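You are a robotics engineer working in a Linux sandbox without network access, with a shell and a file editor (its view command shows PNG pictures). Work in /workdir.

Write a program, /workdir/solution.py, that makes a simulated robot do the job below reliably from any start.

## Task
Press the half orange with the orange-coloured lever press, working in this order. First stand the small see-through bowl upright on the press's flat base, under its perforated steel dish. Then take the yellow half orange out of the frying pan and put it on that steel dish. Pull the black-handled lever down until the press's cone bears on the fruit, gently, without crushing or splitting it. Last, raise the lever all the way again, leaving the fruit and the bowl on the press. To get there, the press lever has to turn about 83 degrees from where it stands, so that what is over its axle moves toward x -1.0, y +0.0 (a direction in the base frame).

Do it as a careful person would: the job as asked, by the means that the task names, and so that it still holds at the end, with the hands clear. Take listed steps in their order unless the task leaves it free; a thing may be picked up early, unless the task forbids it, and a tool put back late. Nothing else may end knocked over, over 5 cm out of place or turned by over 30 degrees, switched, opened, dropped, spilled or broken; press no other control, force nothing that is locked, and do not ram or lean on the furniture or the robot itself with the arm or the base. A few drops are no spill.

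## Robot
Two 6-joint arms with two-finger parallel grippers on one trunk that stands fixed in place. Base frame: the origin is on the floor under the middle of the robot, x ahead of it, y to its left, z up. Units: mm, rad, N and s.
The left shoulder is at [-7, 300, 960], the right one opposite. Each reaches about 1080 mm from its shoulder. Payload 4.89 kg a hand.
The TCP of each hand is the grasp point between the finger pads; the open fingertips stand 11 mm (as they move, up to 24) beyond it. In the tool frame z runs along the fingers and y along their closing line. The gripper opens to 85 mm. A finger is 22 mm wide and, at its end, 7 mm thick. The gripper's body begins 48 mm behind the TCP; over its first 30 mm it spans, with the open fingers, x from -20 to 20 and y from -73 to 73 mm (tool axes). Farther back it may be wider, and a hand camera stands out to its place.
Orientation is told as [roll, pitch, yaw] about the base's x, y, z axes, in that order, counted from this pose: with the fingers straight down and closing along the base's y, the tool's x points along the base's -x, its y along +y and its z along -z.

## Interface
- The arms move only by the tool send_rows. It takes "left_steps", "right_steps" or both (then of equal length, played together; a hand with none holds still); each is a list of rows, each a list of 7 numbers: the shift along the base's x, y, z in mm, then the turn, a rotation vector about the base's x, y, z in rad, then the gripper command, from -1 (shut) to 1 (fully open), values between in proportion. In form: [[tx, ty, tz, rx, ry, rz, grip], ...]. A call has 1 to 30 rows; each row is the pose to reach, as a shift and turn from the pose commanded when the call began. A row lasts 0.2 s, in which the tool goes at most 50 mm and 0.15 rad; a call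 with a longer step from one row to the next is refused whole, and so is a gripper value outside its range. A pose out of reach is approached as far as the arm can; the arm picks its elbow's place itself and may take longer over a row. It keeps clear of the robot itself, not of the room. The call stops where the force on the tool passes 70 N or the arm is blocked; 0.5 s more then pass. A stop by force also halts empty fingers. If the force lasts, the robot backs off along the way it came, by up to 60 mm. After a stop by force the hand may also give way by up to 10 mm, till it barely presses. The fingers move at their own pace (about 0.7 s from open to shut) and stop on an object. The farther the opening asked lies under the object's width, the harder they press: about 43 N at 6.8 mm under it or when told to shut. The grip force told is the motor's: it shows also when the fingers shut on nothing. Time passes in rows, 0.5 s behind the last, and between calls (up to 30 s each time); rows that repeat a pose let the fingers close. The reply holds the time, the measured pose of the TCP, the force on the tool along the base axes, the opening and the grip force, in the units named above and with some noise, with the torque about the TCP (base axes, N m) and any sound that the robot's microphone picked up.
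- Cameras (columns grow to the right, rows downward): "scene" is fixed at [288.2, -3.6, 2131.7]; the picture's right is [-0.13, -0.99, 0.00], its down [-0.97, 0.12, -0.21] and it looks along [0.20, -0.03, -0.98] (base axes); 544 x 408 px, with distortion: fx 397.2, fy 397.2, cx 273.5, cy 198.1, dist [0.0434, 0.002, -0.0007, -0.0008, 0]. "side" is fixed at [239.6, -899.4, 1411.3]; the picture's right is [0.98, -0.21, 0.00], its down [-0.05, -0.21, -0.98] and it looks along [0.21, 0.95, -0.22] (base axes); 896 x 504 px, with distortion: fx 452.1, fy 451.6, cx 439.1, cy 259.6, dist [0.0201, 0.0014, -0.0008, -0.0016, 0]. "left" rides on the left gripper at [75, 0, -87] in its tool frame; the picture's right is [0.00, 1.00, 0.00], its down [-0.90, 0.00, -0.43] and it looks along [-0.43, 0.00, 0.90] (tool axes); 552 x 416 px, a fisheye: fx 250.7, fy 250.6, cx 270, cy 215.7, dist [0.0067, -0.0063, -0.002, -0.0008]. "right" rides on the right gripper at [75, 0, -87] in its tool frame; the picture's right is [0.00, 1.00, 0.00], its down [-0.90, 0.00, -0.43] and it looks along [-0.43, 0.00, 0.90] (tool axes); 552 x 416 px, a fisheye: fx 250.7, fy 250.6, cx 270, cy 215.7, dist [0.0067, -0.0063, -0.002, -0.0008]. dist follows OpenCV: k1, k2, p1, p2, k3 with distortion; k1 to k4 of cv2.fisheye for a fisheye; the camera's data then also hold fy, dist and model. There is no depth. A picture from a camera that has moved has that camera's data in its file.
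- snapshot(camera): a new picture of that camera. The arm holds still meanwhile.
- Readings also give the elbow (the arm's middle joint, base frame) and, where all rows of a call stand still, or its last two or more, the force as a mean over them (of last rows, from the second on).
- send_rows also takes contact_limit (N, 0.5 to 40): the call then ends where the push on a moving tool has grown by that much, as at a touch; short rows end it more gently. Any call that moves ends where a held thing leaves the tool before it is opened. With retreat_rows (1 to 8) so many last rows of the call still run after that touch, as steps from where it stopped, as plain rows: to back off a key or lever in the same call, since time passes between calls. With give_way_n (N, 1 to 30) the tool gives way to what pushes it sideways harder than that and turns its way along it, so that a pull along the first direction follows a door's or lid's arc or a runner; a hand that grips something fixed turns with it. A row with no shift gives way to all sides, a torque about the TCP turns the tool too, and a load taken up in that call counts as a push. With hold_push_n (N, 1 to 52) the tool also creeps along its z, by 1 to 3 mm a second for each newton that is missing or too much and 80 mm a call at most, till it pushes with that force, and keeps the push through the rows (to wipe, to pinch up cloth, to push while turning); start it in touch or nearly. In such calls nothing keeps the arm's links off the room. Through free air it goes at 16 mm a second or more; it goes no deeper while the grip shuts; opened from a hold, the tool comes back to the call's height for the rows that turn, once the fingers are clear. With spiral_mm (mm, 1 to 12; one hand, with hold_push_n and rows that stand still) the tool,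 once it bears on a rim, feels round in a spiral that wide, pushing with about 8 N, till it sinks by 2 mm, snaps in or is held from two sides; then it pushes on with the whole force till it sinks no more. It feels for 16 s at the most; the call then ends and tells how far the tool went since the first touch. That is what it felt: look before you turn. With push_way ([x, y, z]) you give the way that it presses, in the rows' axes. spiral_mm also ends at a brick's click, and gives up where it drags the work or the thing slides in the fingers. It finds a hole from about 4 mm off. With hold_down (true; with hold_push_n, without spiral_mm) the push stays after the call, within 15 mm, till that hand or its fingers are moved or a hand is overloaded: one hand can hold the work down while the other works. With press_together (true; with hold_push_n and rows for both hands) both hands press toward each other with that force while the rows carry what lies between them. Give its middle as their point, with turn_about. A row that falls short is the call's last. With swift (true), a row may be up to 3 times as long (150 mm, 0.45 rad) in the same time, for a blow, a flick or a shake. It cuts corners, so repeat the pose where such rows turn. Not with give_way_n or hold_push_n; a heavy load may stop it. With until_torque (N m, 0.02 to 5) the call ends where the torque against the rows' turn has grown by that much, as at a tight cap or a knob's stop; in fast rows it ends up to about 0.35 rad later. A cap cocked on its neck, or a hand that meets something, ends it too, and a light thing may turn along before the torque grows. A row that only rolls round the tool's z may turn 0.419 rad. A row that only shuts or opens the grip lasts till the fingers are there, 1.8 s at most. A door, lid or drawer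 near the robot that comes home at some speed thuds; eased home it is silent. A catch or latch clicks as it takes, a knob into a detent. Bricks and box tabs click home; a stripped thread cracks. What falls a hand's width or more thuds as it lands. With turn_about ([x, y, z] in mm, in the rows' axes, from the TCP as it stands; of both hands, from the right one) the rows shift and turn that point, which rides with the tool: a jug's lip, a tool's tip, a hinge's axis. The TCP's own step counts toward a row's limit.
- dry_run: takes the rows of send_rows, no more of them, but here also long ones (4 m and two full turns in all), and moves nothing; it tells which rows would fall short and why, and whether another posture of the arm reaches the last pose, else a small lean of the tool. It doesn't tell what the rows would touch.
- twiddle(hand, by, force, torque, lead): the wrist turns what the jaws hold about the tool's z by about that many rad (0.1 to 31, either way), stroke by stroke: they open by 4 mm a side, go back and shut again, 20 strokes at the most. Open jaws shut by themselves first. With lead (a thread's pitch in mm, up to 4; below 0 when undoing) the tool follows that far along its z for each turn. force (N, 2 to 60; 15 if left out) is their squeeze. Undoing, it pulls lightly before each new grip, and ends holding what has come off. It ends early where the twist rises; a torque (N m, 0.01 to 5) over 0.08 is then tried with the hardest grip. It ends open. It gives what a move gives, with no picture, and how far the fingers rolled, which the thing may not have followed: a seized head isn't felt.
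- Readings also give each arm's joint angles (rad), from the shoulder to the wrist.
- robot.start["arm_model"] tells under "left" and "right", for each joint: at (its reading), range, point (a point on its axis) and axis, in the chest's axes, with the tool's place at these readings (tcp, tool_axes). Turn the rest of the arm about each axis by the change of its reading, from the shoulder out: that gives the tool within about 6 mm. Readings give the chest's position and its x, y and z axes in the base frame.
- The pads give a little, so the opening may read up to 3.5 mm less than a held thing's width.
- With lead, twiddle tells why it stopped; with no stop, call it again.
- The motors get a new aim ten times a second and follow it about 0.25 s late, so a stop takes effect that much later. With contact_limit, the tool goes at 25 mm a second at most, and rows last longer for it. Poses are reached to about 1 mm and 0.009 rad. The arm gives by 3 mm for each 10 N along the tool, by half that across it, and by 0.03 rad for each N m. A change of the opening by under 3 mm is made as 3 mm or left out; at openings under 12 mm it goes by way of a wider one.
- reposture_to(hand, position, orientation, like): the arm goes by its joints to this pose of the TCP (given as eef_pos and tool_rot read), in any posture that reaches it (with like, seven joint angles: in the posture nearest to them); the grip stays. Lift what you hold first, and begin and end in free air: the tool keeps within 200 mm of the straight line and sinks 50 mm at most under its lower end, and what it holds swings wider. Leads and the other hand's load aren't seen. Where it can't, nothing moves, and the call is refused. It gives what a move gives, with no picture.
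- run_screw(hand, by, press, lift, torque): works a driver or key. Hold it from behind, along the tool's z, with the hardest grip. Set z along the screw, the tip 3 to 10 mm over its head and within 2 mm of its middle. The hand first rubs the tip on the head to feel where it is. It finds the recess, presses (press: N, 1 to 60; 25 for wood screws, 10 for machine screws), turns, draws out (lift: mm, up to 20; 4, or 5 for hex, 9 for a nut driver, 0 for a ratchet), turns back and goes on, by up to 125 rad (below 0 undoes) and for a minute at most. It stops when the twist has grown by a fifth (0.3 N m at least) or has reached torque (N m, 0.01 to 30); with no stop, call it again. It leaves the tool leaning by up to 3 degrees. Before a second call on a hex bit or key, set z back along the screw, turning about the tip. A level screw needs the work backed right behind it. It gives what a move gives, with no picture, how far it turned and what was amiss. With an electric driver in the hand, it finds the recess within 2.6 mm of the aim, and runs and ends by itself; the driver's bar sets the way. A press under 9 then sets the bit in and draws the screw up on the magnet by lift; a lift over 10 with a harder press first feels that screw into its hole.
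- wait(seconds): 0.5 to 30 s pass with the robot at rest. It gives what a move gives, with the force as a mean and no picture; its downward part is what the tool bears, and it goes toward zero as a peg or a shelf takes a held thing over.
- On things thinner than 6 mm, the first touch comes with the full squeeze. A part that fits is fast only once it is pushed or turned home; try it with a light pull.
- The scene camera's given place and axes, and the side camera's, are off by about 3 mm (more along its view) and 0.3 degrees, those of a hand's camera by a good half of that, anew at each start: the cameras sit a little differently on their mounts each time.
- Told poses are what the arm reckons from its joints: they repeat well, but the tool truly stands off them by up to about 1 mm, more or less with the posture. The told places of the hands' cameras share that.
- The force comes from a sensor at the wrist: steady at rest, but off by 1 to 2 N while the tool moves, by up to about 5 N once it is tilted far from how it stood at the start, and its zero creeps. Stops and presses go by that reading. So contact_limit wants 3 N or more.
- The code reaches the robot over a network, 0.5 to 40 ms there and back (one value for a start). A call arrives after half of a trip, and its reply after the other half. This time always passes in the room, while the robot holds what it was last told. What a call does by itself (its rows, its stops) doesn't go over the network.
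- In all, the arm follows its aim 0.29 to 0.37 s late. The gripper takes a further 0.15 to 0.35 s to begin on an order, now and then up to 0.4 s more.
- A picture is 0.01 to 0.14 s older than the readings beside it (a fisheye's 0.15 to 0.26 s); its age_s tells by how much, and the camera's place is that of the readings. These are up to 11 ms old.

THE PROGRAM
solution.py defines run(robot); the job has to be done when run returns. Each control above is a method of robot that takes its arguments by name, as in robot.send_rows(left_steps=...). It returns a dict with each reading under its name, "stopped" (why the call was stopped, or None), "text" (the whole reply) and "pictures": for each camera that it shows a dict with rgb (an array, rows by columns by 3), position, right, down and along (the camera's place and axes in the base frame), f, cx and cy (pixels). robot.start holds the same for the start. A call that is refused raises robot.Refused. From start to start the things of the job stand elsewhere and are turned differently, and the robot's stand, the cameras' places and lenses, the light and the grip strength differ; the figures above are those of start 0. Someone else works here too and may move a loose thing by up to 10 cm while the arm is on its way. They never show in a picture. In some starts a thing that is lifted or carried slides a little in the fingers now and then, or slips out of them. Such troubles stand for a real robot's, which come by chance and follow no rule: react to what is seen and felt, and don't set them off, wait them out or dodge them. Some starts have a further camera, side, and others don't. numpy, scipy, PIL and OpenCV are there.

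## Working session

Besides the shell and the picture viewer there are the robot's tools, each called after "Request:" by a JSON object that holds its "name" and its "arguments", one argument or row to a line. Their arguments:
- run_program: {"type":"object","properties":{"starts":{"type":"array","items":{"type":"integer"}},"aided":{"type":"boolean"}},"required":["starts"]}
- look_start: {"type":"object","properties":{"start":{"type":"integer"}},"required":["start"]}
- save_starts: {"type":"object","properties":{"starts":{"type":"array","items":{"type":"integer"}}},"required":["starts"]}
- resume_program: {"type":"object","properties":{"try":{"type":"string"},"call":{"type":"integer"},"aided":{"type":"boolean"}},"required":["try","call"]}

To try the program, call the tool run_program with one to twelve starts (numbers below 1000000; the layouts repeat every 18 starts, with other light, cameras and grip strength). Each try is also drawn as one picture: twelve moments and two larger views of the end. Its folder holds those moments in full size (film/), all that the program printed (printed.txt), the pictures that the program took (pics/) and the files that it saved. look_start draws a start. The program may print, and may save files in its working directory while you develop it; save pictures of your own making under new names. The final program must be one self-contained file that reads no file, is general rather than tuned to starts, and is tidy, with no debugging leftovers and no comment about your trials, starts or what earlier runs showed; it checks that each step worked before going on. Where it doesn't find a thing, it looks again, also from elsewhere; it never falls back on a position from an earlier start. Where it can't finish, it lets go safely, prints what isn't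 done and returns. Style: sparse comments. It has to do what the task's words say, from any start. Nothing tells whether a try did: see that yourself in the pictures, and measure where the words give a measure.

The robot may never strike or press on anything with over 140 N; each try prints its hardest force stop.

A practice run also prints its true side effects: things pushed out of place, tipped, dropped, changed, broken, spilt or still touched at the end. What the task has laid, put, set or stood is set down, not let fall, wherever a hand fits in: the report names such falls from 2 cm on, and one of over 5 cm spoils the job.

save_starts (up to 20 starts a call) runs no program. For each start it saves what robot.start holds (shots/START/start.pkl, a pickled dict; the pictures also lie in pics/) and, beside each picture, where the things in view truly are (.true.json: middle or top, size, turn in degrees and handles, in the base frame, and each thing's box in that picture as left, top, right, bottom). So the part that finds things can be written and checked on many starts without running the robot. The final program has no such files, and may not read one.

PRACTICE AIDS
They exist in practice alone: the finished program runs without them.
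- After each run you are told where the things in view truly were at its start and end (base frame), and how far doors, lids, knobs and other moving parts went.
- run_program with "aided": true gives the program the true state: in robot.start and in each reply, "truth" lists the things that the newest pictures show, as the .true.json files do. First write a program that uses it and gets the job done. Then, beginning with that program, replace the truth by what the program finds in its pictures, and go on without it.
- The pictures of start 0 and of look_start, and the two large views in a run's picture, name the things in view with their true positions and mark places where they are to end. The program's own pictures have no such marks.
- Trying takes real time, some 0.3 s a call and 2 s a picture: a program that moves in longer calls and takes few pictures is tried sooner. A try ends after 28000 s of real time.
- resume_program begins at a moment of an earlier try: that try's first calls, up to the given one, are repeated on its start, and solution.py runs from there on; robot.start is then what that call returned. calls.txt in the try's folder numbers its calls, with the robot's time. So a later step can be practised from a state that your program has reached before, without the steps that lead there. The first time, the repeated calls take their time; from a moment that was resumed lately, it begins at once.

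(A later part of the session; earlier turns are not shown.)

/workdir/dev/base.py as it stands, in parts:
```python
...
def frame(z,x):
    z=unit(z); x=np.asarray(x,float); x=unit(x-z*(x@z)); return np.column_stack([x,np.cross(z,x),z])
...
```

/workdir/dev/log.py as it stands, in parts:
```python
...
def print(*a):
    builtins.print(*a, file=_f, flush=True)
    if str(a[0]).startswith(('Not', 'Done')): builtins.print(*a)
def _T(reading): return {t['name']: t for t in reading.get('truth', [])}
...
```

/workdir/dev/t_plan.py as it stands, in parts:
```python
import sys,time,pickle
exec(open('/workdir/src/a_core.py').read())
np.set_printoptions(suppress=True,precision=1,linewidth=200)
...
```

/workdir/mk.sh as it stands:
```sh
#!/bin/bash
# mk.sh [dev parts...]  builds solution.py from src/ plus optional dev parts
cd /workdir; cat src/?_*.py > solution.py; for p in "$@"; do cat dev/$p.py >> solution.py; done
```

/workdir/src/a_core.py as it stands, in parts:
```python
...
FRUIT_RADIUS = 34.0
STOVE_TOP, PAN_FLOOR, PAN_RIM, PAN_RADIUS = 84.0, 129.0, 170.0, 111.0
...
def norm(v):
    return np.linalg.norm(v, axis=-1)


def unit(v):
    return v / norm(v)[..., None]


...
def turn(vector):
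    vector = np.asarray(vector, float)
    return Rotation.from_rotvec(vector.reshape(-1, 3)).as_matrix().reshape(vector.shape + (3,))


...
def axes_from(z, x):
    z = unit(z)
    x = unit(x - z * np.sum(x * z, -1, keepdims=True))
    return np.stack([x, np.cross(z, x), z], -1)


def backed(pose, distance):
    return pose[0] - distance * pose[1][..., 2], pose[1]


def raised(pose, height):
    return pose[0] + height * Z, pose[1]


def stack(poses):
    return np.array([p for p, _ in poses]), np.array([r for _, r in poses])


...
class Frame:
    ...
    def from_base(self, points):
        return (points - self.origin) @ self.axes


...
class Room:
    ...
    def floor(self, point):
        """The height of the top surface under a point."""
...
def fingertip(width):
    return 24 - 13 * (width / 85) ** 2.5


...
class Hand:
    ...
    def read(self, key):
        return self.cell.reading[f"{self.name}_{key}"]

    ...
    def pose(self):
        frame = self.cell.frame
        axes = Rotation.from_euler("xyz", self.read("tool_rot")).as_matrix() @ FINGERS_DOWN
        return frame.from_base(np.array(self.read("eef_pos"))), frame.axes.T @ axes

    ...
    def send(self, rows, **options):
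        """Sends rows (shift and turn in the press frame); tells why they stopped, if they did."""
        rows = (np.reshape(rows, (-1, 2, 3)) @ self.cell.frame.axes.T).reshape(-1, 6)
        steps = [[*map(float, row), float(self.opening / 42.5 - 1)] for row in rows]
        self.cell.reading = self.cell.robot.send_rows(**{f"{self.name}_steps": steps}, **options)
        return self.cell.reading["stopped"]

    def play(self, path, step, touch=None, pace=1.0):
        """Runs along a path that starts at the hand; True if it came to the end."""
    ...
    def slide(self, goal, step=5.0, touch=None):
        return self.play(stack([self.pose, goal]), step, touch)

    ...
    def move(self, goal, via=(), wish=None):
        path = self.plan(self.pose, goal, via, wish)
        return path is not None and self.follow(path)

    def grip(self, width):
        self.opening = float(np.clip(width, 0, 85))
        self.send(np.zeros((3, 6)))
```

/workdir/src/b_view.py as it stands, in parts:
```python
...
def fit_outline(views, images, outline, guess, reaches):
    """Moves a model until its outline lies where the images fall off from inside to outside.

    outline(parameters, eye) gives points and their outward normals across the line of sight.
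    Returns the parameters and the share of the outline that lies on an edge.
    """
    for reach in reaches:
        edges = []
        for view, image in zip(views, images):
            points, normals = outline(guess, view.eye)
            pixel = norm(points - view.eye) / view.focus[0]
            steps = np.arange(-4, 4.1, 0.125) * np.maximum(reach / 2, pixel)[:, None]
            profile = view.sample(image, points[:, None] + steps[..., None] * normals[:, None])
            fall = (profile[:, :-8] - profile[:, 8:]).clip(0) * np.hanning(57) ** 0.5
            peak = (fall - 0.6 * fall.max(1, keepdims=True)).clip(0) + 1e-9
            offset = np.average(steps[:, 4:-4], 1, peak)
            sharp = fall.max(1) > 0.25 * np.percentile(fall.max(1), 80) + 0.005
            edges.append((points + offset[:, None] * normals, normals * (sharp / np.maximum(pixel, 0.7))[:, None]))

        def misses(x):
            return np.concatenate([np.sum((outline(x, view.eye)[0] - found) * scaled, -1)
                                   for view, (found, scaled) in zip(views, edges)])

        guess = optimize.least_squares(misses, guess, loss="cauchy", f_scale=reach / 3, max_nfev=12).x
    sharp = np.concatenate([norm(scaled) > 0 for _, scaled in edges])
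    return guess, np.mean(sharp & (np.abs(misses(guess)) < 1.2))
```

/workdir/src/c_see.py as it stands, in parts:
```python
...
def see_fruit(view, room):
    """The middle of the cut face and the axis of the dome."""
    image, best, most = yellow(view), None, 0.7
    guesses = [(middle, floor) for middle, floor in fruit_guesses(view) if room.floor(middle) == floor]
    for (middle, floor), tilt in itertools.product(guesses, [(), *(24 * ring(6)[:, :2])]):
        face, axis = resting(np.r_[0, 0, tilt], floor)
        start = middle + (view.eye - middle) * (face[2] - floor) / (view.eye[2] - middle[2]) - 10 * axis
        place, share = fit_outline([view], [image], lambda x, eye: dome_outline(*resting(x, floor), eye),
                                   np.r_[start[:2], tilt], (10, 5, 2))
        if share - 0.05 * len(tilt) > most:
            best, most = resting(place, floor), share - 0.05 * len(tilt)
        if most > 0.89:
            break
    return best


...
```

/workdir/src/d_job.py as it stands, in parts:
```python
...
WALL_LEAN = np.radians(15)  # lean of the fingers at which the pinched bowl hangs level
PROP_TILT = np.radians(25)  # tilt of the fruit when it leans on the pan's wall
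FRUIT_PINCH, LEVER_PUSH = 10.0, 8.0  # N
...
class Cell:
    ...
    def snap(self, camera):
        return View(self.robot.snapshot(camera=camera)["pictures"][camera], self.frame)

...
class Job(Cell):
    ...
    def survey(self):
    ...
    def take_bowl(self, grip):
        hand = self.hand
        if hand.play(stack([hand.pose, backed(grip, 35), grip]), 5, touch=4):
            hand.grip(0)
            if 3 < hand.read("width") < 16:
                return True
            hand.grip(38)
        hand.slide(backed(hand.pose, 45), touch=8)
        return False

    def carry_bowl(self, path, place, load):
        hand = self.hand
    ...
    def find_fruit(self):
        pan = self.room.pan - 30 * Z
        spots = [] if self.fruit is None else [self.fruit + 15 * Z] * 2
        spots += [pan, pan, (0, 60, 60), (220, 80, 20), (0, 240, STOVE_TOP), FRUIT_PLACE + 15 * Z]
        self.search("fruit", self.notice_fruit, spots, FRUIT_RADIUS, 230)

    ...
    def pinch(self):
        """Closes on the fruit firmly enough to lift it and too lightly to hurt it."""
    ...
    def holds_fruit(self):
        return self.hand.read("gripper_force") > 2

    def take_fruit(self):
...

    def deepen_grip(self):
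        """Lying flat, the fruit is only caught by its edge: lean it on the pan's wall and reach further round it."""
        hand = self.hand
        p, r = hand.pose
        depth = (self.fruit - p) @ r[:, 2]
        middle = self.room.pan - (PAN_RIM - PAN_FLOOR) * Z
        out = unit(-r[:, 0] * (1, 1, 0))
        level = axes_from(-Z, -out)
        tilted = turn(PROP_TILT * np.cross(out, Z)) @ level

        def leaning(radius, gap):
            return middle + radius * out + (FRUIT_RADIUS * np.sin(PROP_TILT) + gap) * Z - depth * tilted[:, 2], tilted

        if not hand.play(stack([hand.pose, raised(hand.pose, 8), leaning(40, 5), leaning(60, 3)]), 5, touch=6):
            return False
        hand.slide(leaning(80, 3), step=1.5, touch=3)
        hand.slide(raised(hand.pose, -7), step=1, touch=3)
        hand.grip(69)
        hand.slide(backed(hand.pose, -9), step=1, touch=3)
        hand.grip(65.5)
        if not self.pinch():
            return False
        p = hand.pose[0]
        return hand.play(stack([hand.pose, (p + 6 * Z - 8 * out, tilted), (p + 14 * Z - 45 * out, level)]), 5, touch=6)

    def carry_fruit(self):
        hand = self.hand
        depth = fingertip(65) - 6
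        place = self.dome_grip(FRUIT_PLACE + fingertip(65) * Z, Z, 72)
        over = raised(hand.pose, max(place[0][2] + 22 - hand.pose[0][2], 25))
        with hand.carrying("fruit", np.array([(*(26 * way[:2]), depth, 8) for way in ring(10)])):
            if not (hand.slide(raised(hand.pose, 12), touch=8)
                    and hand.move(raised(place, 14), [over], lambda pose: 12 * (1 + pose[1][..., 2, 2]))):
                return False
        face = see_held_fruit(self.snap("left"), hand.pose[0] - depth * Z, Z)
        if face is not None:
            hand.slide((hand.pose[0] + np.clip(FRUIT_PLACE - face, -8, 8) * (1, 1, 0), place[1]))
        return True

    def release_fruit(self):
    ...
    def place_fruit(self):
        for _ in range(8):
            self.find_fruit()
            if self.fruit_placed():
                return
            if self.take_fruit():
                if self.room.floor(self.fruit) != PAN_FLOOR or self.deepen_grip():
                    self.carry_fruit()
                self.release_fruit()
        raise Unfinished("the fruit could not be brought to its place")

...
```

```bash
cd /workdir && cut -c1-170 runs/017_start0/log.txt
```

```text
  PLAN [ -40. -215.  215.] 49.8 mid 89.3 len 740 top 593 0.0s
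 7 r follow<move<survey 28 [ -40.1 -215.6  214.7] w 85.1 0.0 F [ 3.3 -0.3  1.8] 
  SNAP 0 right survey clear  [245.2 111.3  29. ] t0 orange [108.  275.2 151. ] t0 95.0
  PLAN [  0. 140. 340.] 7.2 mid 45.7 len 335 top 594 0.0s
 11 l follow<move<survey 13 [ -0.2 140.4 340.5] w 85.1 0.0 F [0.7 0.6 0.9] 
  SNAP 1 left survey clear  [245.2 111.3  29. ] t0 orange [108.  275.2 151. ] t0 95.0
  SEE pot [289.8 -30.6  67. ] 0.0s
  SEE pan [107.7 274.  170. ] 0.6s
  SEE bowl [246. 110.  47.] 0.7s
  SEE pan [107.7 274.  170. ] 0.5s
  SEE fruit (array([110.3, 276. , 129. ]), array([0., 0., 1.])) 0.0s
  PLAN [203.1 110.  245.5] 38.2 mid 38.2 len 230 top 336 0.0s
 15 l follow<move<look_at 10 [203.5 110.  244.4] w 85.1 0.1 F [0.7 0.8 0.9] 
  FRAME [ 540.2 -159.5  858.5] -0.003527128350291157 dish in it [ -0.2  -0.5 173.5]
  SNAP 2 left find_bowl clear  [246.8 110.5  24.5] t0 orange [109.8 274.5 146.5] t0 95.0
  SEE bowl [246. 111.  47.] 0.8s
 18 l grip<place_bowl 3 [203.3 110.  244.9] w 38.3 0.1 F [0.7 0.7 0.9] 
  PLAN [-94.3  32.1  73. ] -3.3 mid 11.9 len 445 top 146 0.1s
  PLAN [176.   90.1  91.1] 21.5 mid 34.5 len 430 top 245 0.1s
 22 l follow<move<reach_bowl 15 [186.9  92.  111.8] w 38.3 0.0 F [0.7 0.1 0.6] 
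 24 l follow<move<reach_bowl 5 [176.2  89.3  91.3] w 38.3 0.0 F [1.1 0.9 1. ] 
  FRAME [ 540.2 -159.5  858.5] -0.003527128350291157 dish in it [ -0.2  -0.5 173.5]
  SNAP 3 left reach_bowl clear  [246.8 110.5  24.5] t0 orange [109.8 274.5 146.5] t0 95.0
  SEE bowl [247.1 110.2  47. ] 0.7s
 28 l take_bowl<place_bowl 12 [190.8  90.1  43.6] w 38.3 0.0 F [0.9 0.3 0.9] 
 30 l grip<take_bowl<place_bowl 3 [190.7  90.1  43.8] w 7.9 42.9 F [1.  0.5 1.4] 
 32 l slide<carry_bowl<place_bowl 6 [189.7  91.1  64.4] w 7.9 43.0 F [ 0.5  0.4 -0.2] 
 43 l follow<carry_bowl<place_bowl 29 [ -8.2 107.  125.2] w 7.9 43.0 F [0.7 0.8 0.3] 
 49 l follow<carry_bowl<place_bowl 16 [-94.4  31.6  73.2] w 7.9 42.8 F [0.7 1.2 0.1] 
 52 l slide<carry_bowl<place_bowl 12 [-67.8  22.6  59.9] w 7.9 42.9 F [0.4 0.5 0.1] 
 54 l slide<release_bowl<place_bowl 14 [-67.9  22.7  55.6] w 7.9 43.2 F [0.8 0.9 1.2] : the force on the tool changed by as much
 56 l grip<release_bowl<place_bowl 3 [-67.9  22.7  55.6] w 23.6 0.0 F [0.6 0.9 0.6] 
  PLAN [-95.2  36.8 110.4] 2.4 mid 2.4 len 120 top 110 0.9s
 60 l follow<move<release_bowl 9 [-101.8   37.9  103.8] w 23.6 0.1 F [0.8 1.  1. ] 
 62 l follow<move<release_bowl 3 [-95.2  36.5 109.8] w 23.6 0.1 F [0.8 1.4 1.4] 
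  PLAN [-148.3   64.1  197.7] 30.5 mid 47.9 len 130 top 198 0.0s
 63 l follow<move<look_at 6 [-149.    64.2  197.4] w 23.6 0.1 F [1.7 1.1 1.6] 
  SNAP 4 left find_bowl clear  [-12.2   2.5  38.5] t0 orange [109.8 274.5 146.5] t0 95.0
  SEE bowl [-12.3   2.   61. ] 0.7s
  PLAN [ 97.9 331.1 279.9] 48.1 mid 48.1 len 405 top 280 0.0s
 68 l follow<move<look_at 16 [ 98.5 330.9 279.6] w 23.6 0.1 F [0.2 0.2 0.4] 
  SNAP 5 left find_fruit clear  [-12.2   2.5  38.5] t0 orange [109.8 274.5 146.5] t0 95.0
  SEE pan [109.8 275.8 170. ] 0.6s
  SEE fruit (array([109.6, 274.8, 129. ]), array([0., 0., 1.])) 0.0s
 71 l grip<take_fruit<place_fruit 3 [ 98.5 330.9 280.1] w 85.1 0.1 F [0.2 0.3 0.2] 
  PLAN [109.6 274.8 188.2] 32.3 mid 46.6 len 340 top 280 0.0s
 74 l follow<move<take_fruit 13 [109.7 274.8 188.3] w 85.1 0.1 F [0.2 0.5 0. ] 
  SNAP 6 left take_fruit clear  [-12.2   2.5  38.5] t0 orange [109.8 274.5 146.5] t0 95.0
  SEE pan [108.  274.6 170. ] 0.7s
  SEE fruit (array([108.1, 274. , 131.7]), array([0. , 0.1, 1. ])) 0.1s
 77 l take_fruit<place_fruit 8 [107.9 277.1 166. ] w 85.1 0.0 F [-0.1 -0.1  0. ] 
 79 l grip<take_fruit<place_fruit 3 [107.9 277.  166. ] w 76.0 0.0 F [-0.1 -0.   0. ] 
 84 l slide<take_fruit<place_fruit 30 [108.  275.3 148. ] w 76.3 0.7 F [0.1 0.5 1.2] ): the force on the tool changed by as muc
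 85 l slide<take_fruit<place_fruit 2 [107.8 275.3 149.9] w 76.0 0.0 F [-0.   0.6 -0.3] 
 87 l grip<pinch<take_fruit<place_fruit 3 [108.  275.7 151. ] w 64.4 6.8 F [-0.3  0.8  1.8] 
 89 l grip<pinch<take_fruit<place_fruit 3 [108.  275.5 150. ] w 68.8 0.1 F [0.  0.4 0.3] 
 91 l grip<pinch<take_fruit<place_fruit 3 [108.  275.8 151.2] w 63.5 9.7 F [-0.3  0.7  1.7] 
 96 l deepen_grip<place_fruit 26 [160.5 274.  163.5] w 63.5 9.5 F [0.9 0.7 0.7] 
 100 l slide<deepen_grip<place_fruit 14 [178.9 274.  163.8] w 63.5 9.5 F [-0.1  0.8  1.9] 
 101 l slide<deepen_grip<place_fruit 9 [178.6 274.  163.6] w 63.5 9.0 F [0.7 0.6 1.7] : the force on the tool changed by as much
 103 l grip<deepen_grip<place_fruit 3 [179.6 274.9 163.5] w 68.8 0.1 F [0.8 0.6 1.4] 
 106 l slide<deepen_grip<place_fruit 11 [183.4 274.5 155.4] w 68.8 0.2 F [1.2 0.3 1.4] 
 107 l grip<deepen_grip<place_fruit 3 [183.5 274.5 155.4] w 66.1 0.0 F [1.  0.7 1.4] 
 109 l grip<pinch<deepen_grip<place_fruit 3 [183.4 274.5 155.5] w 61.9 0.1 F [1.1 0.7 1.4] 
 110 l grip<pinch<deepen_grip<place_fruit 3 [183.4 274.5 155.5] w 68.8 0.1 F [1.1 0.7 1.4] 
 112 l grip<pinch<deepen_grip<place_fruit 3 [183.4 274.5 155.5] w 58.9 0.1 F [1.2 0.6 1.4] 
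 114 l grip<pinch<deepen_grip<place_fruit 3 [183.4 274.5 155.5] w 66.1 0.0 F [1.2 0.7 1.3] 
 116 l grip<pinch<deepen_grip<place_fruit 3 [183.2 274.4 156. ] w 54.4 3.2 F [1.6 0.5 2.8] 
 118 l grip<pinch<deepen_grip<place_fruit 3 [183.  274.3 155.3] w 62.5 0.0 F [1.3 0.4 2. ] 
 119 l grip<pinch<deepen_grip<place_fruit 3 [183.  274.3 155.6] w 53.6 0.8 F [1.3 0.4 2. ] 
 121 l grip<pinch<deepen_grip<place_fruit 3 [183.  274.3 155.6] w 60.8 0.1 F [1.1 0.5 1.7] 
 123 l grip<pinch<deepen_grip<place_fruit 3 [183.2 274.3 155.2] w 50.8 0.1 F [1.  0.6 1.9] 
 125 l grip<pinch<deepen_grip<place_fruit 3 [183.2 274.3 155.2] w 56.9 0.1 F [0.8 0.6 1.6] 
 127 l grip<release_fruit<place_fruit 3 [183.2 274.3 155.3] w 76.0 0.0 F [0.8 0.6 1.6] 
 129 l slide<release_fruit<place_fruit 9 [167.4 274.3 190. ] w 76.0 0.2 F [1.4 0.5 0.9] 
  PLAN [201.1 274.3 290.1] 26.0 mid 36.3 len 125 top 290 0.0s
 131 l follow<move<look_at 6 [200.4 274.4 289.5] w 76.0 0.0 F [0.8 0.4 0.3] 
  SNAP 7 left find_fruit clear  [-12.2   2.5  38.5] t0 orange [157.8 274.5 146.5] t0 95.0
  SEE pan [116.  272.1 170. ] 0.7s
  SEE fruit (array([156.8, 274.7, 129. ]), array([0., 0., 1.])) 0.0s
 134 l grip<take_fruit<place_fruit 3 [200.5 274.3 289.4] w 84.8 0.0 F [0.6 0.4 0.2] 
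  PLAN [156.8 274.7 188.2] 32.1 mid 42.6 len 125 top 289 0.0s
 136 l follow<move<take_fruit 6 [157.1 275.2 189. ] w 84.8 0.1 F [ 0.3 -0.1  0.2] 
  SNAP 8 left take_fruit clear  [-12.2   2.5  38.5] t0 orange [157.8 274.5 146.5] t0 95.0
  SEE pan [115.7 272.3 170. ] 0.6s
  SEE fruit (array([157.4, 274.4, 129. ]), array([0., 0., 1.])) 0.0s
 138 l take_fruit<place_fruit 7 [157.4 274.2 163.3] w 84.8 0.0 F [0.1 0.  0.2] 
 140 l grip<take_fruit<place_fruit 3 [157.4 274.2 163.3] w 76.0 0.0 F [ 0.2 -0.1  0.1] 
 145 l slide<take_fruit<place_fruit 30 [157.4 274.  144.7] w 76.0 0.3 F [0.1 0.4 0.7] ): the force on the tool changed by as muc
 146 l slide<take_fruit<place_fruit 2 [157.5 273.7 147. ] w 76.0 0.1 F [ 0.3  0.4 -0.4] 
 148 l grip<pinch<take_fruit<place_fruit 3 [157.5 273.6 148.3] w 64.4 10.0 F [ 0.1 -0.2  1.8] 
 154 l deepen_grip<place_fruit 25 [167.4 272.8 162.4] w 64.4 9.0 F [1.  0.7 0.6] 
 157 l slide<deepen_grip<place_fruit 15 [187.4 271.6 164.7] w 64.4 8.9 F [0.1 0.6 0.3] 
 159 l slide<deepen_grip<place_fruit 9 [187.4 271.5 164.3] w 64.4 8.5 F [0.3 0.8 1.7] : the force on the tool changed by as much
 160 l grip<deepen_grip<place_fruit 3 [187.4 271.5 164.3] w 68.8 0.0 F [0.6 0.6 1.2] 
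 163 l slide<deepen_grip<place_fruit 11 [191.4 271.9 155.5] w 68.8 0.0 F [1.1 0.4 1.8] 
 165 l grip<deepen_grip<place_fruit 3 [191.8 271.8 155.4] w 69.1 0.0 F [0.6 0.6 2.2] : the held thing left the tool; the comman
 166 l grip<pinch<deepen_grip<place_fruit 3 [191.5 271.7 156. ] w 64.8 8.0 F [0.3 0.8 2.7] 
 172 l deepen_grip<place_fruit 23 [146.9 271.8 169.3] w 64.8 7.5 F [ 0.1  0.3 -0.6] 
 173 l slide<carry_fruit<place_fruit 4 [147.1 271.9 181.4] w 64.8 7.9 F [ 0.1  0.4 -1.5] 
  PLAN [  0.    0.  203.4] 8.2 mid 25.2 len 380 top 240 0.1s
 178 l follow<move<carry_fruit 21 [  8.4  74.8 239. ] w 64.8 7.5 F [ 0.3  0.9 -0.9] 
 182 l follow<move<carry_fruit 11 [  0.1   0.2 203.3] w 64.8 7.2 F [ 0.4  0.1 -0.4] 
  SNAP 9 left carry_fruit clear  [-12.2   2.5  38.5] t0 orange [ -1.2   0.5 209.5] t4 95.0
  SEE held_fruit [ -1.    0.1 190. ] 0.0s
 184 l slide<carry_fruit<place_fruit 2 [  1.   -0.1 203.2] w 64.8 7.9 F [ 0.2  0.5 -0.7] 
 186 l slide<release_fruit<place_fruit 18 [  0.3  -0.6 191.8] w 64.8 7.5 F [-0.7 -3.   0.2] ): the force on the tool changed by as muc
 188 l grip<release_fruit<place_fruit 3 [  0.5   0.5 192. ] w 76.0 0.0 F [-0.6 -0.4 -0. ] 
 191 l slide<release_fruit<place_fruit 9 [  0.9   0.3 229.8] w 76.0 0.2 F [ 0.1  0.3 -0.6] 
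  PLAN [-37.3 -40.9 323.1] 11.0 mid 28.4 len 225 top 323 0.1s
 193 l follow<move<look_at 6 [-23.2  -4.6 250.1] w 76.0 0.0 F [0.6 0.2 0.2] 
 195 l follow<move<look_at 8 [-36.8 -40.5 323.5] w 76.0 0.1 F [1.  0.8 0.1] 
  SNAP 10 left find_fruit clear  [-12.2   2.5  38.5] t0 orange [ -1.2  -1.5 189.5] t0 95.0
  SEE pan None 0.6s
  SEE fruit (array([ -2.2,  -0.2, 172. ]), array([0., 0., 1.])) 0.0s
  SNAP 11 right press clear  [-12.2   2.5  38.5] t0 orange [ -1.2  -1.5 189.5] t0 95.0
  SEE bowl [-12.9   2.5  61. ] 0.8s
  SNAP 12 right find_lever clear  [-12.2   2.5  38.5] t0 orange [ -1.2  -1.5 189.5] t0 95.0
  SEE lever 98.3 0.0s
 198 l grip<take_lever<press 3 [-36.7 -40.5 323.3] w 70.0 0.1 F [1.  0.6 0. ] 
  PLAN [100.8  50.9 470.8] 27.9 mid 27.9 len 340 top 471 0.1s
 202 l follow<move<take_lever 13 [100.6  51.6 470.3] w 70.0 0.1 F [-1.8  1.8 -0.4] 
 205 l slide<take_lever<press 14 [107.2  -3.4 444.8] w 70.0 0.1 F [-1.6  2.3 -0.2] 
 207 l grip<take_lever<press 3 [107.2  -3.4 444.8] w 34.0 0.1 F [-1.5  2.4 -0.5] 
 216 l swing<lower_lever<press 29 [-88.6  -3.5 378.4] w 34.0 0.3 F [-1.5  2.2  0.5] 
 221 l swing<lower_lever<press 13 [-136.8   -3.3  304.4] w 34.0 0.0 F [-2.   2.4  0.3] 
 222 l grip<swing<lower_lever<press 3 [-136.8   -3.3  304.1] w 34.0 0.7 F [-1.4  2.6  0.1] 
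 229 l swing<lower_lever<press 29 [-148.3   -3.1  265.1] w 34.0 1.0 F [-0.7  2.9  3.3] ): the force on the tool changed by as muc
 230 l grip<swing<lower_lever<press 3 [-148.3   -3.1  265.1] w 34.0 1.0 F [-0.5  2.9  3.3] 
 231 l swing<lower_lever<press 2 [-148.5   -3.4  264.3] w 34.4 1.8 F [1.4 2.4 4.4] 
 232 l grip<swing<lower_lever<press 3 [-148.6   -3.4  264.2] w 34.4 1.9 F [1.4 2.3 4.4] 
 234 l swing<lower_lever<press 2 [-148.7   -3.2  263.3] w 34.4 2.5 F [1.7 1.9 6.1] 
 235 l grip<swing<lower_lever<press 3 [-148.7   -3.2  263.2] w 34.4 2.1 F [1.9 1.8 5.9] 
 236 l swing<lower_lever<press 2 [-149.    -3.4  262.5] w 34.4 2.1 F [2.  1.8 6.9] 
 237 l grip<swing<lower_lever<press 3 [-149.    -3.4  262.4] w 34.4 2.7 F [1.8 1.8 6.8] 
 238 l swing<lower_lever<press 2 [-149.    -3.5  262. ] w 34.4 3.0 F [2.3 2.  7.7] 
 240 l grip<swing<lower_lever<press 3 [-148.8   -3.2  262.2] w 34.4 3.0 F [2.3 1.8 7.5] 
 248 l swing<raise_lever<press 27 [-131.5   -3.6  314.1] w 34.4 1.6 F [-1.6  2.6 -2.4] 
 250 l grip<swing<raise_lever<press 3 [-131.7   -3.7  314.3] w 34.0 1.2 F [-1.3  2.7 -2. ] 
 259 l swing<raise_lever<press 29 [ 33.6  -4.  443.2] w 34.0 0.7 F [-2.8  1.1  0.5] 
 262 l swing<raise_lever<press 9 [ 93.8  -3.6 445.8] w 34.0 0.2 F [-2.1  1.9  0.3] 
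 264 l grip<swing<raise_lever<press 3 [ 93.6  -3.7 446.1] w 34.0 0.0 F [-1.9  2.1  0. ] 
 267 l swing<raise_lever<press 20 [109.   -3.6 444.8] w 34.0 0.8 F [-4.1  1.4 -0.2] ): the force on the tool changed by as muc
 268 l grip<swing<raise_lever<press 3 [108.9  -3.6 444.9] w 34.0 0.7 F [-3.   1.4 -0.2] 
 270 l grip<raise_lever<press 3 [109.   -3.6 444.9] w 70.0 0.1 F [-2.2  1.6 -0.1] 
 274 l slide<raise_lever<press 16 [102.6  59.3 475.2] w 70.0 0.0 F [-1.5  1.7 -0.3] 
  SNAP 13 right find_lever clear  [-12.2   2.5  38.5] t0 orange [ -3.2  -1.5 189.5] t0 95.0
  SEE lever 98.2 0.0s
  PLAN [-53.2 -31.9 321.3] 30.6 mid 30.6 len 410 top 475 0.1s
 278 l follow<move<look_at 16 [-53.5 -31.8 321.6] w 70.0 0.1 F [0.5 0.5 0.5] 
  SNAP 14 left find_fruit clear  [-12.2   2.5  38.5] t0 orange [ -3.2  -1.5 189.5] t0 95.0
  SEE pan None 0.6s
  SEE fruit (array([ -3.7,   0.5, 172. ]), array([0., 0., 1.])) 0.0s
  PLAN [-130.    83.3  205.9] 50.6 mid 71.1 len 235 top 322 0.0s
 281 l follow<move<look_at 10 [-129.8   83.1  205.5] w 70.0 0.1 F [-0.   1.1  0.9] 
  SNAP 15 left find_bowl clear  [-12.2   2.5  38.5] t0 orange [ -3.2  -1.5 189.5] t0 95.0
  SEE bowl [-13.    5.9  61. ] 0.7s
  PLAN [-120.  120.  330.] 77.8 mid 93.6 len 510 top 330 0.0s
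 287 l follow<move<withdraw 19 [-120.1  120.2  330.1] w 70.0 0.0 F [0.3 0.  0. ] 
```

```bash
cd /workdir && grep -E "fruit|deepen" runs/017_start8/log.txt | cut -c1-150 | head -42; python3 - <<'E'
s=open('src/c_see.py').read()
s=s.replace("        if share - 0.05 * len(tilt) > most:","        if share - 0.05 * len(tilt) > most and not 0 < norm(place[2:]) < 0.22 * FRUIT_RADIUS:")
open('src/c_see.py','w').write(s)
s=open('src/b_view.py').read()
s=s.replace("np.maximum(pixel, 0.7)","np.maximum(pixel, 1)")
open('src/b_view.py','w').write(s)
s=open('src/d_job.py').read()
s=s.replace('''                return True
            hand.grip(width + 7)
            width += (force - FRUIT_PINCH) / 3
''','''                return True
            hand.grip(width + 7)
            width += (force - FRUIT_PINCH) / 3
            if width < 2 * FRUIT_RADIUS - 11:
                break
''')
open('src/d_job.py','w').write(s)
E
cat > dev/e3.py <<'E'
def run(robot):
    j = Job(robot); j.survey(); h = j.hand
    def state(t):
        j.snap('right' if 0 else 'left'); T = _T(j.robot.shot); o = T['orange half']; c = j.frame.from_base(np.array(o['centre'])); p, r = h.pose
        print('STATE', t, 'tilt', o['tilt'], 'tool', (c - p) @ r, 'pan', j.frame.from_base(np.array(T['frying pan']['centre']))[:2], 'F', h.force, h.read('gripper_force'))
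    for tilt, rad, adv in ((25, 77, 8), (30, 79, 8), (35, 81, 8), (30, 76, 8), (35, 78, 8), (40, 83, 8)):
        j.find_fruit()
        if not j.take_fruit(): continue
        print('STATE =====', tilt, rad); state('pinch'); tilt = np.radians(tilt)
        p, r = h.pose; depth = (j.fruit - p) @ r[:, 2]; middle = j.room.pan - 41 * Z; out = unit(-r[:, 0] * (1, 1, 0)); level = axes_from(-Z, -out); tilted = turn(tilt * np.cross(out, Z)) @ level
        def leaning(radius, gap): return middle + radius * out + (34 * np.sin(tilt) + gap) * Z - depth * tilted[:, 2], tilted
        h.play(stack([h.pose, raised(h.pose, 8), leaning(40, 5), leaning(60, 3)]), 5, touch=6)
        h.slide(leaning(rad, 3), step=1.5, touch=3); state('wall')
        h.slide(raised(h.pose, -4), step=1, touch=3); state('down')
        h.grip(69); state('open')
        h.slide(backed(h.pose, -adv), step=1, touch=3); state('deep')
        ok = j.pinch(); state('pinch')
        if ok:
            q = h.pose[0]; h.play(stack([h.pose, (q + 6 * Z - 8 * out, tilted), (middle + 45 * Z, level)]), 5, touch=6); state('up')
        j.release_fruit()
E
./mk.sh log e3
```

```text
  SEE fruit (array([107.7, 272.2, 129. ]), array([0., 0., 1.])) 0.0s
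  SNAP 5 left find_fruit clear  [-10.8   0.9  33.9] t0 orange [110.7 275.2 141.9] t0 95.0
  SEE fruit (array([110.8, 274.8, 129. ]), array([0., 0., 1.])) 0.0s
 68 l grip<take_fruit<place_fruit 3 [ 95.1 327.5 279.2] w 85.2 0.0 F [-0.2  0.2  0.2] 
 72 l follow<move<take_fruit 13 [111.  274.6 188.6] w 85.2 0.0 F [-0.3  0.3 -0.2] 
  SNAP 6 left take_fruit clear  [-10.8   0.9  33.9] t0 orange [110.7 275.2 141.9] t0 95.0
  SEE fruit (array([108.7, 273.8, 129. ]), array([0., 0., 1.])) 0.0s
 74 l take_fruit<place_fruit 7 [108.4 273.9 163. ] w 85.2 0.2 F [0.7 0.5 0.1] 
 76 l grip<take_fruit<place_fruit 3 [108.4 274.  163. ] w 76.3 0.0 F [0.6 0.7 0.1] 
 82 l slide<take_fruit<place_fruit 29 [109.1 273.6 140. ] w 76.3 0.4 F [0.4 0.5 0.5] ): the force on the tool changed by as muc
 83 l slide<take_fruit<place_fruit 2 [109.1 273.7 141.9] w 76.3 0.0 F [ 0.3  0.5 -0.5] 
 85 l grip<pinch<take_fruit<place_fruit 3 [108.9 273.3 143.5] w 64.8 9.4 F [0.6 0.2 1.7] 
 90 l deepen_grip<place_fruit 26 [165.4 272.7 158.1] w 64.8 9.0 F [-0.5  1.3 -1.4] 
 94 l slide<deepen_grip<place_fruit 15 [184.9 272.6 160.1] w 64.4 8.6 F [-0.6  1.   0.8] 
 95 l slide<deepen_grip<place_fruit 9 [184.7 272.6 159.9] w 64.4 8.5 F [-0.2  1.   0.4] : the force on the tool changed by as much
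 97 l grip<deepen_grip<place_fruit 3 [184.7 272.6 160. ] w 68.9 0.1 F [0.1 1.  0.1] 
 100 l slide<deepen_grip<place_fruit 11 [189.4 272.7 151.4] w 68.9 0.0 F [-0.3  0.9 -0.3] 
 102 l grip<deepen_grip<place_fruit 3 [189.1 272.7 151.7] w 75.7 0.6 F [-0.6  1.1  0.1] 
 103 l grip<pinch<deepen_grip<place_fruit 3 [188.5 272.7 152. ] w 65.3 8.5 F [-0.8  0.9  0.2] 
 109 l deepen_grip<place_fruit 23 [144.1 272.8 166. ] w 65.3 7.6 F [ 0.4  0.  -1.2] 
 110 l slide<carry_fruit<place_fruit 4 [144.2 272.8 177.7] w 65.3 7.9 F [ 0.  -0.2 -1.6] 
 115 l follow<move<carry_fruit 21 [  8.3  74.8 238.7] w 65.3 8.5 F [ 0.4  1.1 -1.4] 
 119 l follow<move<carry_fruit 11 [ -0.4   0.1 203.6] w 65.3 8.1 F [ 0.3  0.5 -0.9] 
  SNAP 7 left carry_fruit clear  [-10.8   0.9  33.9] t0 orange [ -0.8   1.  209.9] t7 95.0
  SEE held_fruit [ -0.5  -1.6 192.2] 0.0s
 120 l slide<carry_fruit<place_fruit 2 [ -0.1   1.7 203.3] w 65.3 8.5 F [ 0.3  0.3 -1.4] 
 124 l slide<release_fruit<place_fruit 18 [ -0.2   1.2 186.9] w 65.3 8.2 F [-0.7 -0.3  0. ] ): the force on the tool changed by as muc
 125 l grip<release_fruit<place_fruit 3 [  0.8   1.9 187.2] w 76.3 0.2 F [ 0.  -0.5  0.1] 
 128 l slide<release_fruit<place_fruit 9 [  0.7   1.9 224.9] w 76.3 0.0 F [ 0.5  0.3 -0.5] 
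  SNAP 8 left find_fruit clear  [-10.8   0.9  33.9] t0 orange [ -0.8   1.  184.9] t0 95.0
  SEE fruit (array([ -2.2,   1.3, 172. ]), array([0., 0., 1.])) 0.0s
  SNAP 12 left find_fruit clear  [-10.8   0.9  33.9] t0 orange [ -0.8   1.  184.9] t0 95.0
  SEE fruit (array([ -2.4,   2.4, 172. ]), array([0., 0., 1.])) 0.2s
```

Request:
{"name": "run_program", "arguments": {
  "starts": [0],
  "aided": true
}}

```text
start 0: the program ran to its end; ended at 313 s after 170 calls; force stops 0; side effects: none; picture: runs/018_start0/film.png
truly, at the start (base frame, mm): clear bowl middle [787.0, -49.0, 883.0], turned 98.0 degrees; press foot top [535.0, -160.0, 874.0], turned -90.0 degrees; orange half middle [650.0, 115.0, 1005.0], turned 0.0 degrees; press dish top [540.0, -160.0, 1032.0], turned -90.0 degrees; press lever middle [627.0, -160.0, 1221.0], turned to 95.0 degrees (shut 0.0, open 95.0); ginger root middle [663.0, -289.0, 1574.0], turned 60.0 degrees; steel plate middle [700.0, -300.0, 1570.0], turned 0.0 degrees; yellow-rimmed sieve middle [700.0, -334.0, 1610.0], turned -90.0 degrees
truly, at the end (base frame, mm): clear bowl middle [787.0, -49.0, 883.0], turned 98.0 degrees; press foot top [535.0, -160.0, 874.0], turned -90.0 degrees; orange half middle [694.0, 113.0, 1005.0], turned -3.0 degrees; press dish top [540.0, -160.0, 1032.0], turned -90.0 degrees; press lever middle [627.0, -160.0, 1221.0], turned to 95.0 degrees (shut 0.0, open 95.0); frying pan middle [596.0, 159.0, 1016.0], turned 141.0 degrees; citrus press middle [555.0, -160.0, 976.0], turned -90.0 degrees; right stove knob middle [475.0, 155.0, 911.0], turned to 0.0 degrees (shut 0.0, open 160.0); salt bowl lid middle [822.0, -195.0, 939.0], turned 0.0 degrees; salt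 bowl middle [822.0, -195.0, 891.0], turned 0.0 degrees; black pot middle [655.0, 542.0, 1044.0], turned 55.0 degrees; glass pot lid middle [655.0, 542.0, 1123.0], turned 0.0 degrees
truly, parts that move: press lever turns from 0 (shut) to 95 (open) degrees: 95 at the start, 95 to 95 on the way, 95 at the end; right stove knob turns from 0 (shut) to 160 (open) degrees: 0 at the start, 0 to 0 on the way, 0 at the end
```

```bash
cd /workdir && grep STATE runs/018_start0/log.txt | cut -c7-
```

```text
===== 25 77
pinch tilt 0 tool [-0.9 -0.2  1.8] pan [ 51.5 321.6] F [ 0.1 -0.7  2.3] 9.9
wall tilt 25 tool [-0.  -0.1  1.7] pan [ 51.5 321.6] F [1.  0.5 0.7] 10.2
down tilt 24 tool [-0.7 -0.1  1.8] pan [ 51.5 321.6] F [1.3 0.8 2.6] 10.2
open tilt 0 tool [17.5 -0.   6.5] pan [ 51.5 321.6] F [0.9 0.9 1.9] 0.1
deep tilt 0 tool [17.8 -0.3 -1.2] pan [ 51.5 321.6] F [1.1 0.5 1.5] 0.1
pinch tilt 0 tool [17.9 -0.3 -1. ] pan [ 51.5 321.6] F [1.1 0.8 1.5] 0.1
===== 30 79
pinch tilt 0 tool [-0.6 -0.1  1.8] pan [ 52.5 320.6] F [0.3 1.1 2.2] 10.9
wall tilt 30 tool [-0.   0.1  2.3] pan [ 52.5 320.6] F [0.4 0.9 0.9] 10.6
down tilt 31 tool [0.5 0.3 1.3] pan [ 52.5 320.6] F [1.  0.5 1.7] 10.1
open tilt 31 tool [0.5 0.2 1.3] pan [ 52.5 320.6] F [1.2 0.5 1.2] 0.0
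deep tilt 31 tool [ 0.1  0.3 -6.4] pan [ 52.5 320.6] F [1.1 0.6 1.7] 0.0
pinch tilt 31 tool [ 0.1  0.4 -5.8] pan [ 53.5 320.6] F [0.1 0.6 2.5] 10.7
up tilt 1 tool [-0.  -0.6 -5.5] pan [ 53.5 320.6] F [ 0.7  0.4 -0.9] 11.0
===== 35 81
pinch tilt 0 tool [-0.2 -0.2  1.5] pan [ 53.5 319.6] F [0.2 0.2 2.1] 10.3
wall tilt 35 tool [-0.4 -0.4  2.1] pan [ 53.5 319.6] F [1.1 0.8 0.9] 8.5
down tilt 32 tool [-0.5 -0.7  1.5] pan [ 53.5 319.6] F [2.1 1.  1.7] 8.4
open tilt 31 tool [-0.9 -0.6  1.3] pan [ 53.5 319.6] F [1.5 0.8 1.8] 0.0
deep tilt 31 tool [-0.7 -0.6 -6.6] pan [ 53.5 319.6] F [1.4 1.  1.7] 0.0
pinch tilt 31 tool [-0.8 -0.6 -6. ] pan [ 53.5 319.6] F [1.2 0.9 3.1] 11.3
up tilt 5 tool [-1.   0.2 -5.2] pan [ 53.5 319.6] F [ 0.2  0.3 -0.9] 10.6
===== 30 76
pinch tilt 0 tool [-0.2 -0.3  1.9] pan [ 53.5 319.6] F [-0.1  0.1  2.1] 9.9
wall tilt 0 tool [34.7 -0.7  3. ] pan [ 53.5 319.6] F [0.8 0.6 1.3] 0.1
down tilt 0 tool [32.2 -0.9 -1.4] pan [ 53.5 319.6] F [1.4 0.6 1.6] 0.0
open tilt 0 tool [32.2 -0.9 -1.4] pan [ 53.5 319.6] F [1.4 0.6 1.5] 0.2
deep tilt 0 tool [32.2 -0.4 -9.3] pan [ 53.5 319.6] F [0.8 0.4 1.3] 0.2
pinch tilt 0 tool [32.2 -0.4 -9.3] pan [ 53.5 319.6] F [0.9 0.4 1.3] 0.1
===== 35 78
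pinch tilt 0 tool [-0.7 -0.2  1.8] pan [ 53.5 319.6] F [0.1 0.2 2.1] 10.8
wall tilt 35 tool [-0.3 -0.5  1.8] pan [ 53.5 319.6] F [1.  0.7 0.7] 10.0
down tilt 33 tool [-1.2 -0.5  2.3] pan [ 53.5 319.6] F [1.6 0.7 2.3] 9.6
open tilt 0 tool [21.1  0.5  6.2] pan [ 53.5 319.6] F [1.2 0.8 2. ] 0.1
deep tilt 0 tool [20.4  0.9 -1.8] pan [ 53.5 319.6] F [1.  1.  1.5] 0.1
pinch tilt 0 tool [20.4  0.9 -1.8] pan [ 53.5 319.6] F [1.1 0.9 1.6] 0.1
===== 40 83
pinch tilt 0 tool [-0.5 -0.1  1.8] pan [ 53.5 318.6] F [0.  0.6 2.3] 11.1
wall tilt 0 tool [37.  -1.6 -2.1] pan [ 53.5 318.6] F [1.4 1.  2.2] 0.1
down tilt 0 tool [34.7 -1.5 -5.1] pan [ 53.5 318.6] F [1.1 1.  1.9] 0.1
open tilt 0 tool [34.4 -0.6 -4.9] pan [ 53.5 318.6] F [1.2 1.2 1.9] 0.1
deep tilt 0 tool [ 33.9  -0.6 -11.7] pan [ 54.5 318.6] F [0.5 0.4 3. ] 0.5
pinch tilt 0 tool [ 33.2  -0.8 -12.4] pan [ 55.5 318.6] F [1.3 0.8 2.3] 0.0
```

```bash
cd /workdir && awk '/===== 30 76/,/STATE down/' runs/018_start0/log.txt | cut -c1-160; grep -B12 -A7 "===== 40 83" runs/018_start0/log.txt | cut -c1-160; grep -n "SNAP" runs/018_start0/log.txt | awk '{print $3,$5}' | tr '\n' ' '
```

```text
STATE ===== 30 76
  SNAP 30 left state clear  [246.8 110.9  24.9] t0 orange [108.6 272.7 146.9] t0 95.0
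STATE pinch tilt 0 tool [-0.2 -0.3  1.9] pan [ 53.5 319.6] F [-0.1  0.1  2.1] 9.9
 186 l _run_code 29 [120.9 273.6 160.2] w 61.9 1.3 F [ 0.4 -0.4  0.9] ): the held thing left the tool; the comma
 192 l slide 29 [149.5 273.6 163.5] w 61.6 0.4 F [0.7 0.8 1. ] 
 198 l slide 26 [174.2 273.5 166.8] w 61.6 0.1 F [0.8 0.6 1.3] 
  SNAP 31 left state clear  [246.8 110.9  24.9] t0 orange [145.6 272.8 146.9] t0 95.0
STATE wall tilt 0 tool [34.7 -0.7  3. ] pan [ 53.5 319.6] F [0.8 0.6 1.3] 0.1
 200 l slide 6 [174.2 273.7 161.7] w 61.6 0.0 F [1.4 0.6 1.6] 
  SNAP 32 left state clear  [246.8 110.9  24.9] t0 orange [145.6 272.8 146.9] t0 95.0
STATE down tilt 0 tool [32.2 -0.9 -1.4] pan [ 53.5 319.6] F [1.4 0.6 1.6] 0.0
  SEE fruit (array([164. , 273.7, 129. ]), array([0., 0., 1.])) 0.0s
 267 l grip<take_fruit 3 [130.2 273.8 281.8] w 85.1 0.0 F [1.3 0.9 1.4] 
  PLAN [164.  273.7 188.2] 30.3 mid 46.1 len 170 top 282 0.0s
 269 l follow<move<take_fruit 7 [163.5 273.6 189.1] w 85.1 0.0 F [-0.1  0.2  0.1] 
  SNAP 45 left take_fruit clear  [246.8 110.9  24.9] t0 orange [163.6 273.8 146.9] t0 95.0
  SEE pan [111.8 273.9 170. ] 0.6s
  SEE fruit (array([163.2, 273.5, 129. ]), array([0., 0., 1.])) 0.0s
 272 l take_fruit 7 [164.4 273.4 162.7] w 85.1 0.0 F [-0.2 -0.2 -0.2] 
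 274 l grip<take_fruit 3 [164.4 273.4 162.7] w 76.3 0.1 F [-0.2 -0.1 -0.1] 
 279 l slide<take_fruit 29 [163.9 273.3 145.1] w 76.3 0.1 F [-0.1  0.2  0.6] ): the force on the tool changed by as muc
 280 l slide<take_fruit 2 [163.1 273.5 147.5] w 76.3 0.0 F [ 0.3  0.2 -0.1] 
 282 l grip<pinch<take_fruit 3 [163.1 273.9 148.7] w 64.4 11.1 F [0.  0.6 2.3] 
STATE ===== 40 83
  SNAP 46 left state clear  [246.8 110.9  24.9] t0 orange [163.6 273.8 146.9] t0 95.0
STATE pinch tilt 0 tool [-0.5 -0.1  1.8] pan [ 53.5 318.6] F [0.  0.6 2.3] 11.1
 288 l _run_code 29 [140.8 273.8 169.1] w 61.2 0.0 F [1.5 1.  2. ] ): the held thing left the tool; the comma
 295 l slide 30 [182.4 274.1 169. ] w 61.2 0.1 F [1.4 1.  2.2] 
  SNAP 47 left state clear  [246.8 110.9  24.9] t0 orange [152.6 272.8 146.9] t0 95.0
STATE wall tilt 0 tool [37.  -1.6 -2.1] pan [ 53.5 318.6] F [1.4 1.  2.2] 0.1
 297 l slide 6 [182.5 274.  165.2] w 61.2 0.1 F [1.1 1.  1.9] 
0 survey 1 survey 2 find_fruit 3 take_fruit 4 state 5 state 6 state 7 state 8 state 9 state 10 find_fruit 11 take_fruit 12 state 13 state 14 state 15 state 16 state 17 state 18 state 19 find_fruit 20 take_fruit 21 state 22 state 23 state 24 state 25 state 26 state 27 state 28 find_fruit 29 take_fruit 30 state 31 state 32 state 33 state 34 state 35 state 36 find_fruit 37 take_fruit 38 state 39 state 40 state 41 state 42 state 43 state 44 find_fruit 45 take_fruit 46 state 47 state 48 state 49 state 50 state 51 state 
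```

```bash
cd /workdir && python3 - <<'E'
s=open('src/d_job.py').read()
a=s.index("    def deepen_grip("); b=s.index("    def carry_fruit(")
s=s[:a]+'''    def deepen_grip(self):
        """Lying flat, the fruit is only caught by its edge: lean it on the pan's wall and reach further round it."""
        hand = self.hand
        p, r = hand.pose
        depth, out = fingertip(64) + 0.7, unit(-r[:, 0] * (1, 1, 0))
        face = p + depth * r[:, 2]
        middle = np.r_[self.room.pan[:2], face[2]]

        def leaning(spot, tilt):
            axes = turn(tilt * np.cross(out, Z)) @ r
            return spot + (FRUIT_RADIUS * np.sin(tilt) + 1) * Z - depth * axes[:, 2], axes

        path = [leaning(face + part * (middle + 66 * out - face), part * PROP_TILT) for part in np.linspace(0, 1, 5)]
        if not hand.play(stack([hand.pose, *path]), 6, touch=6):
            return False
        hand.slide(leaning(middle + 82 * out, PROP_TILT), step=2, touch=4)
        hand.slide(raised(hand.pose, -1.5))
        hand.grip(72)
        hand.slide(backed(hand.pose, -8.5), step=1, touch=3)
        return self.pinch()

    def lift_fruit(self):
        p, r = self.hand.pose
        inward = -r[:, 2] * (1, 1, 0)
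        level = p + 20 * Z + 90 * inward, axes_from(-Z, r[:, 0])
        return self.hand.play(stack([(p, r), (p + 6 * Z + 16 * inward, r), level]), 5, touch=6) and self.holds_fruit()

'''+s[b:]
s=s.replace("PROP_TILT = np.radians(25)","PROP_TILT = np.radians(30)")
s=s.replace('''            if not (hand.slide(raised(hand.pose, 12), touch=8)
                    and hand.move(raised(place, 14), [over], lambda pose: 12 * (1 + pose[1][..., 2, 2]))):''','''            if not hand.move(raised(place, 14), [over], lambda pose: 12 * (1 + pose[1][..., 2, 2])):''')
s=s.replace('''                if self.room.floor(self.fruit) != PAN_FLOOR or self.deepen_grip():
''','''                flat_in_pan = self.dome[2] > 0.99 and self.room.floor(self.fruit) == PAN_FLOOR
                if (not flat_in_pan or self.deepen_grip()) and self.lift_fruit():
''')
open('src/d_job.py','w').write(s)
s=open('src/a_core.py').read()
s=s.replace('''        self.send(np.zeros((3, 6)))''','''        if self.send(np.zeros((3, 6))):
            self.send(np.zeros((3, 6)))''')
open('src/a_core.py','w').write(s)
E
cat > dev/e3.py <<'E'
def run(robot):
    j = Job(robot); j.survey(); h = j.hand
    def state(t):
        j.snap('left'); T = _T(j.robot.shot); o = T['orange half']; c = j.frame.from_base(np.array(o['centre'])); p, r = h.pose
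        print('STATE', t, 'tilt', o['tilt'], 'tool', (c - p) @ r, 'pan', j.frame.from_base(np.array(T['frying pan']['centre']))[:2], 'F', h.force, h.read('gripper_force'))
    for i in range(6):
        j.find_fruit()
        if not j.take_fruit(): state('not taken'); continue
        print('STATE =====')
        ok = j.dome[2] < .99 or j.deepen_grip(); state('deep %s' % ok)
        if ok and i == 3:
            h.grip(76); h.slide(backed(h.pose, 38), touch=8); continue
        if ok and j.lift_fruit():
            state('up'); h.slide((j.room.pan + ((0, 0, 4), (-40, 30, 4), (10, -45, 4))[i % 3], h.pose[1]))
        j.release_fruit()
E
./mk.sh log e3
```

```text
(no output)
```

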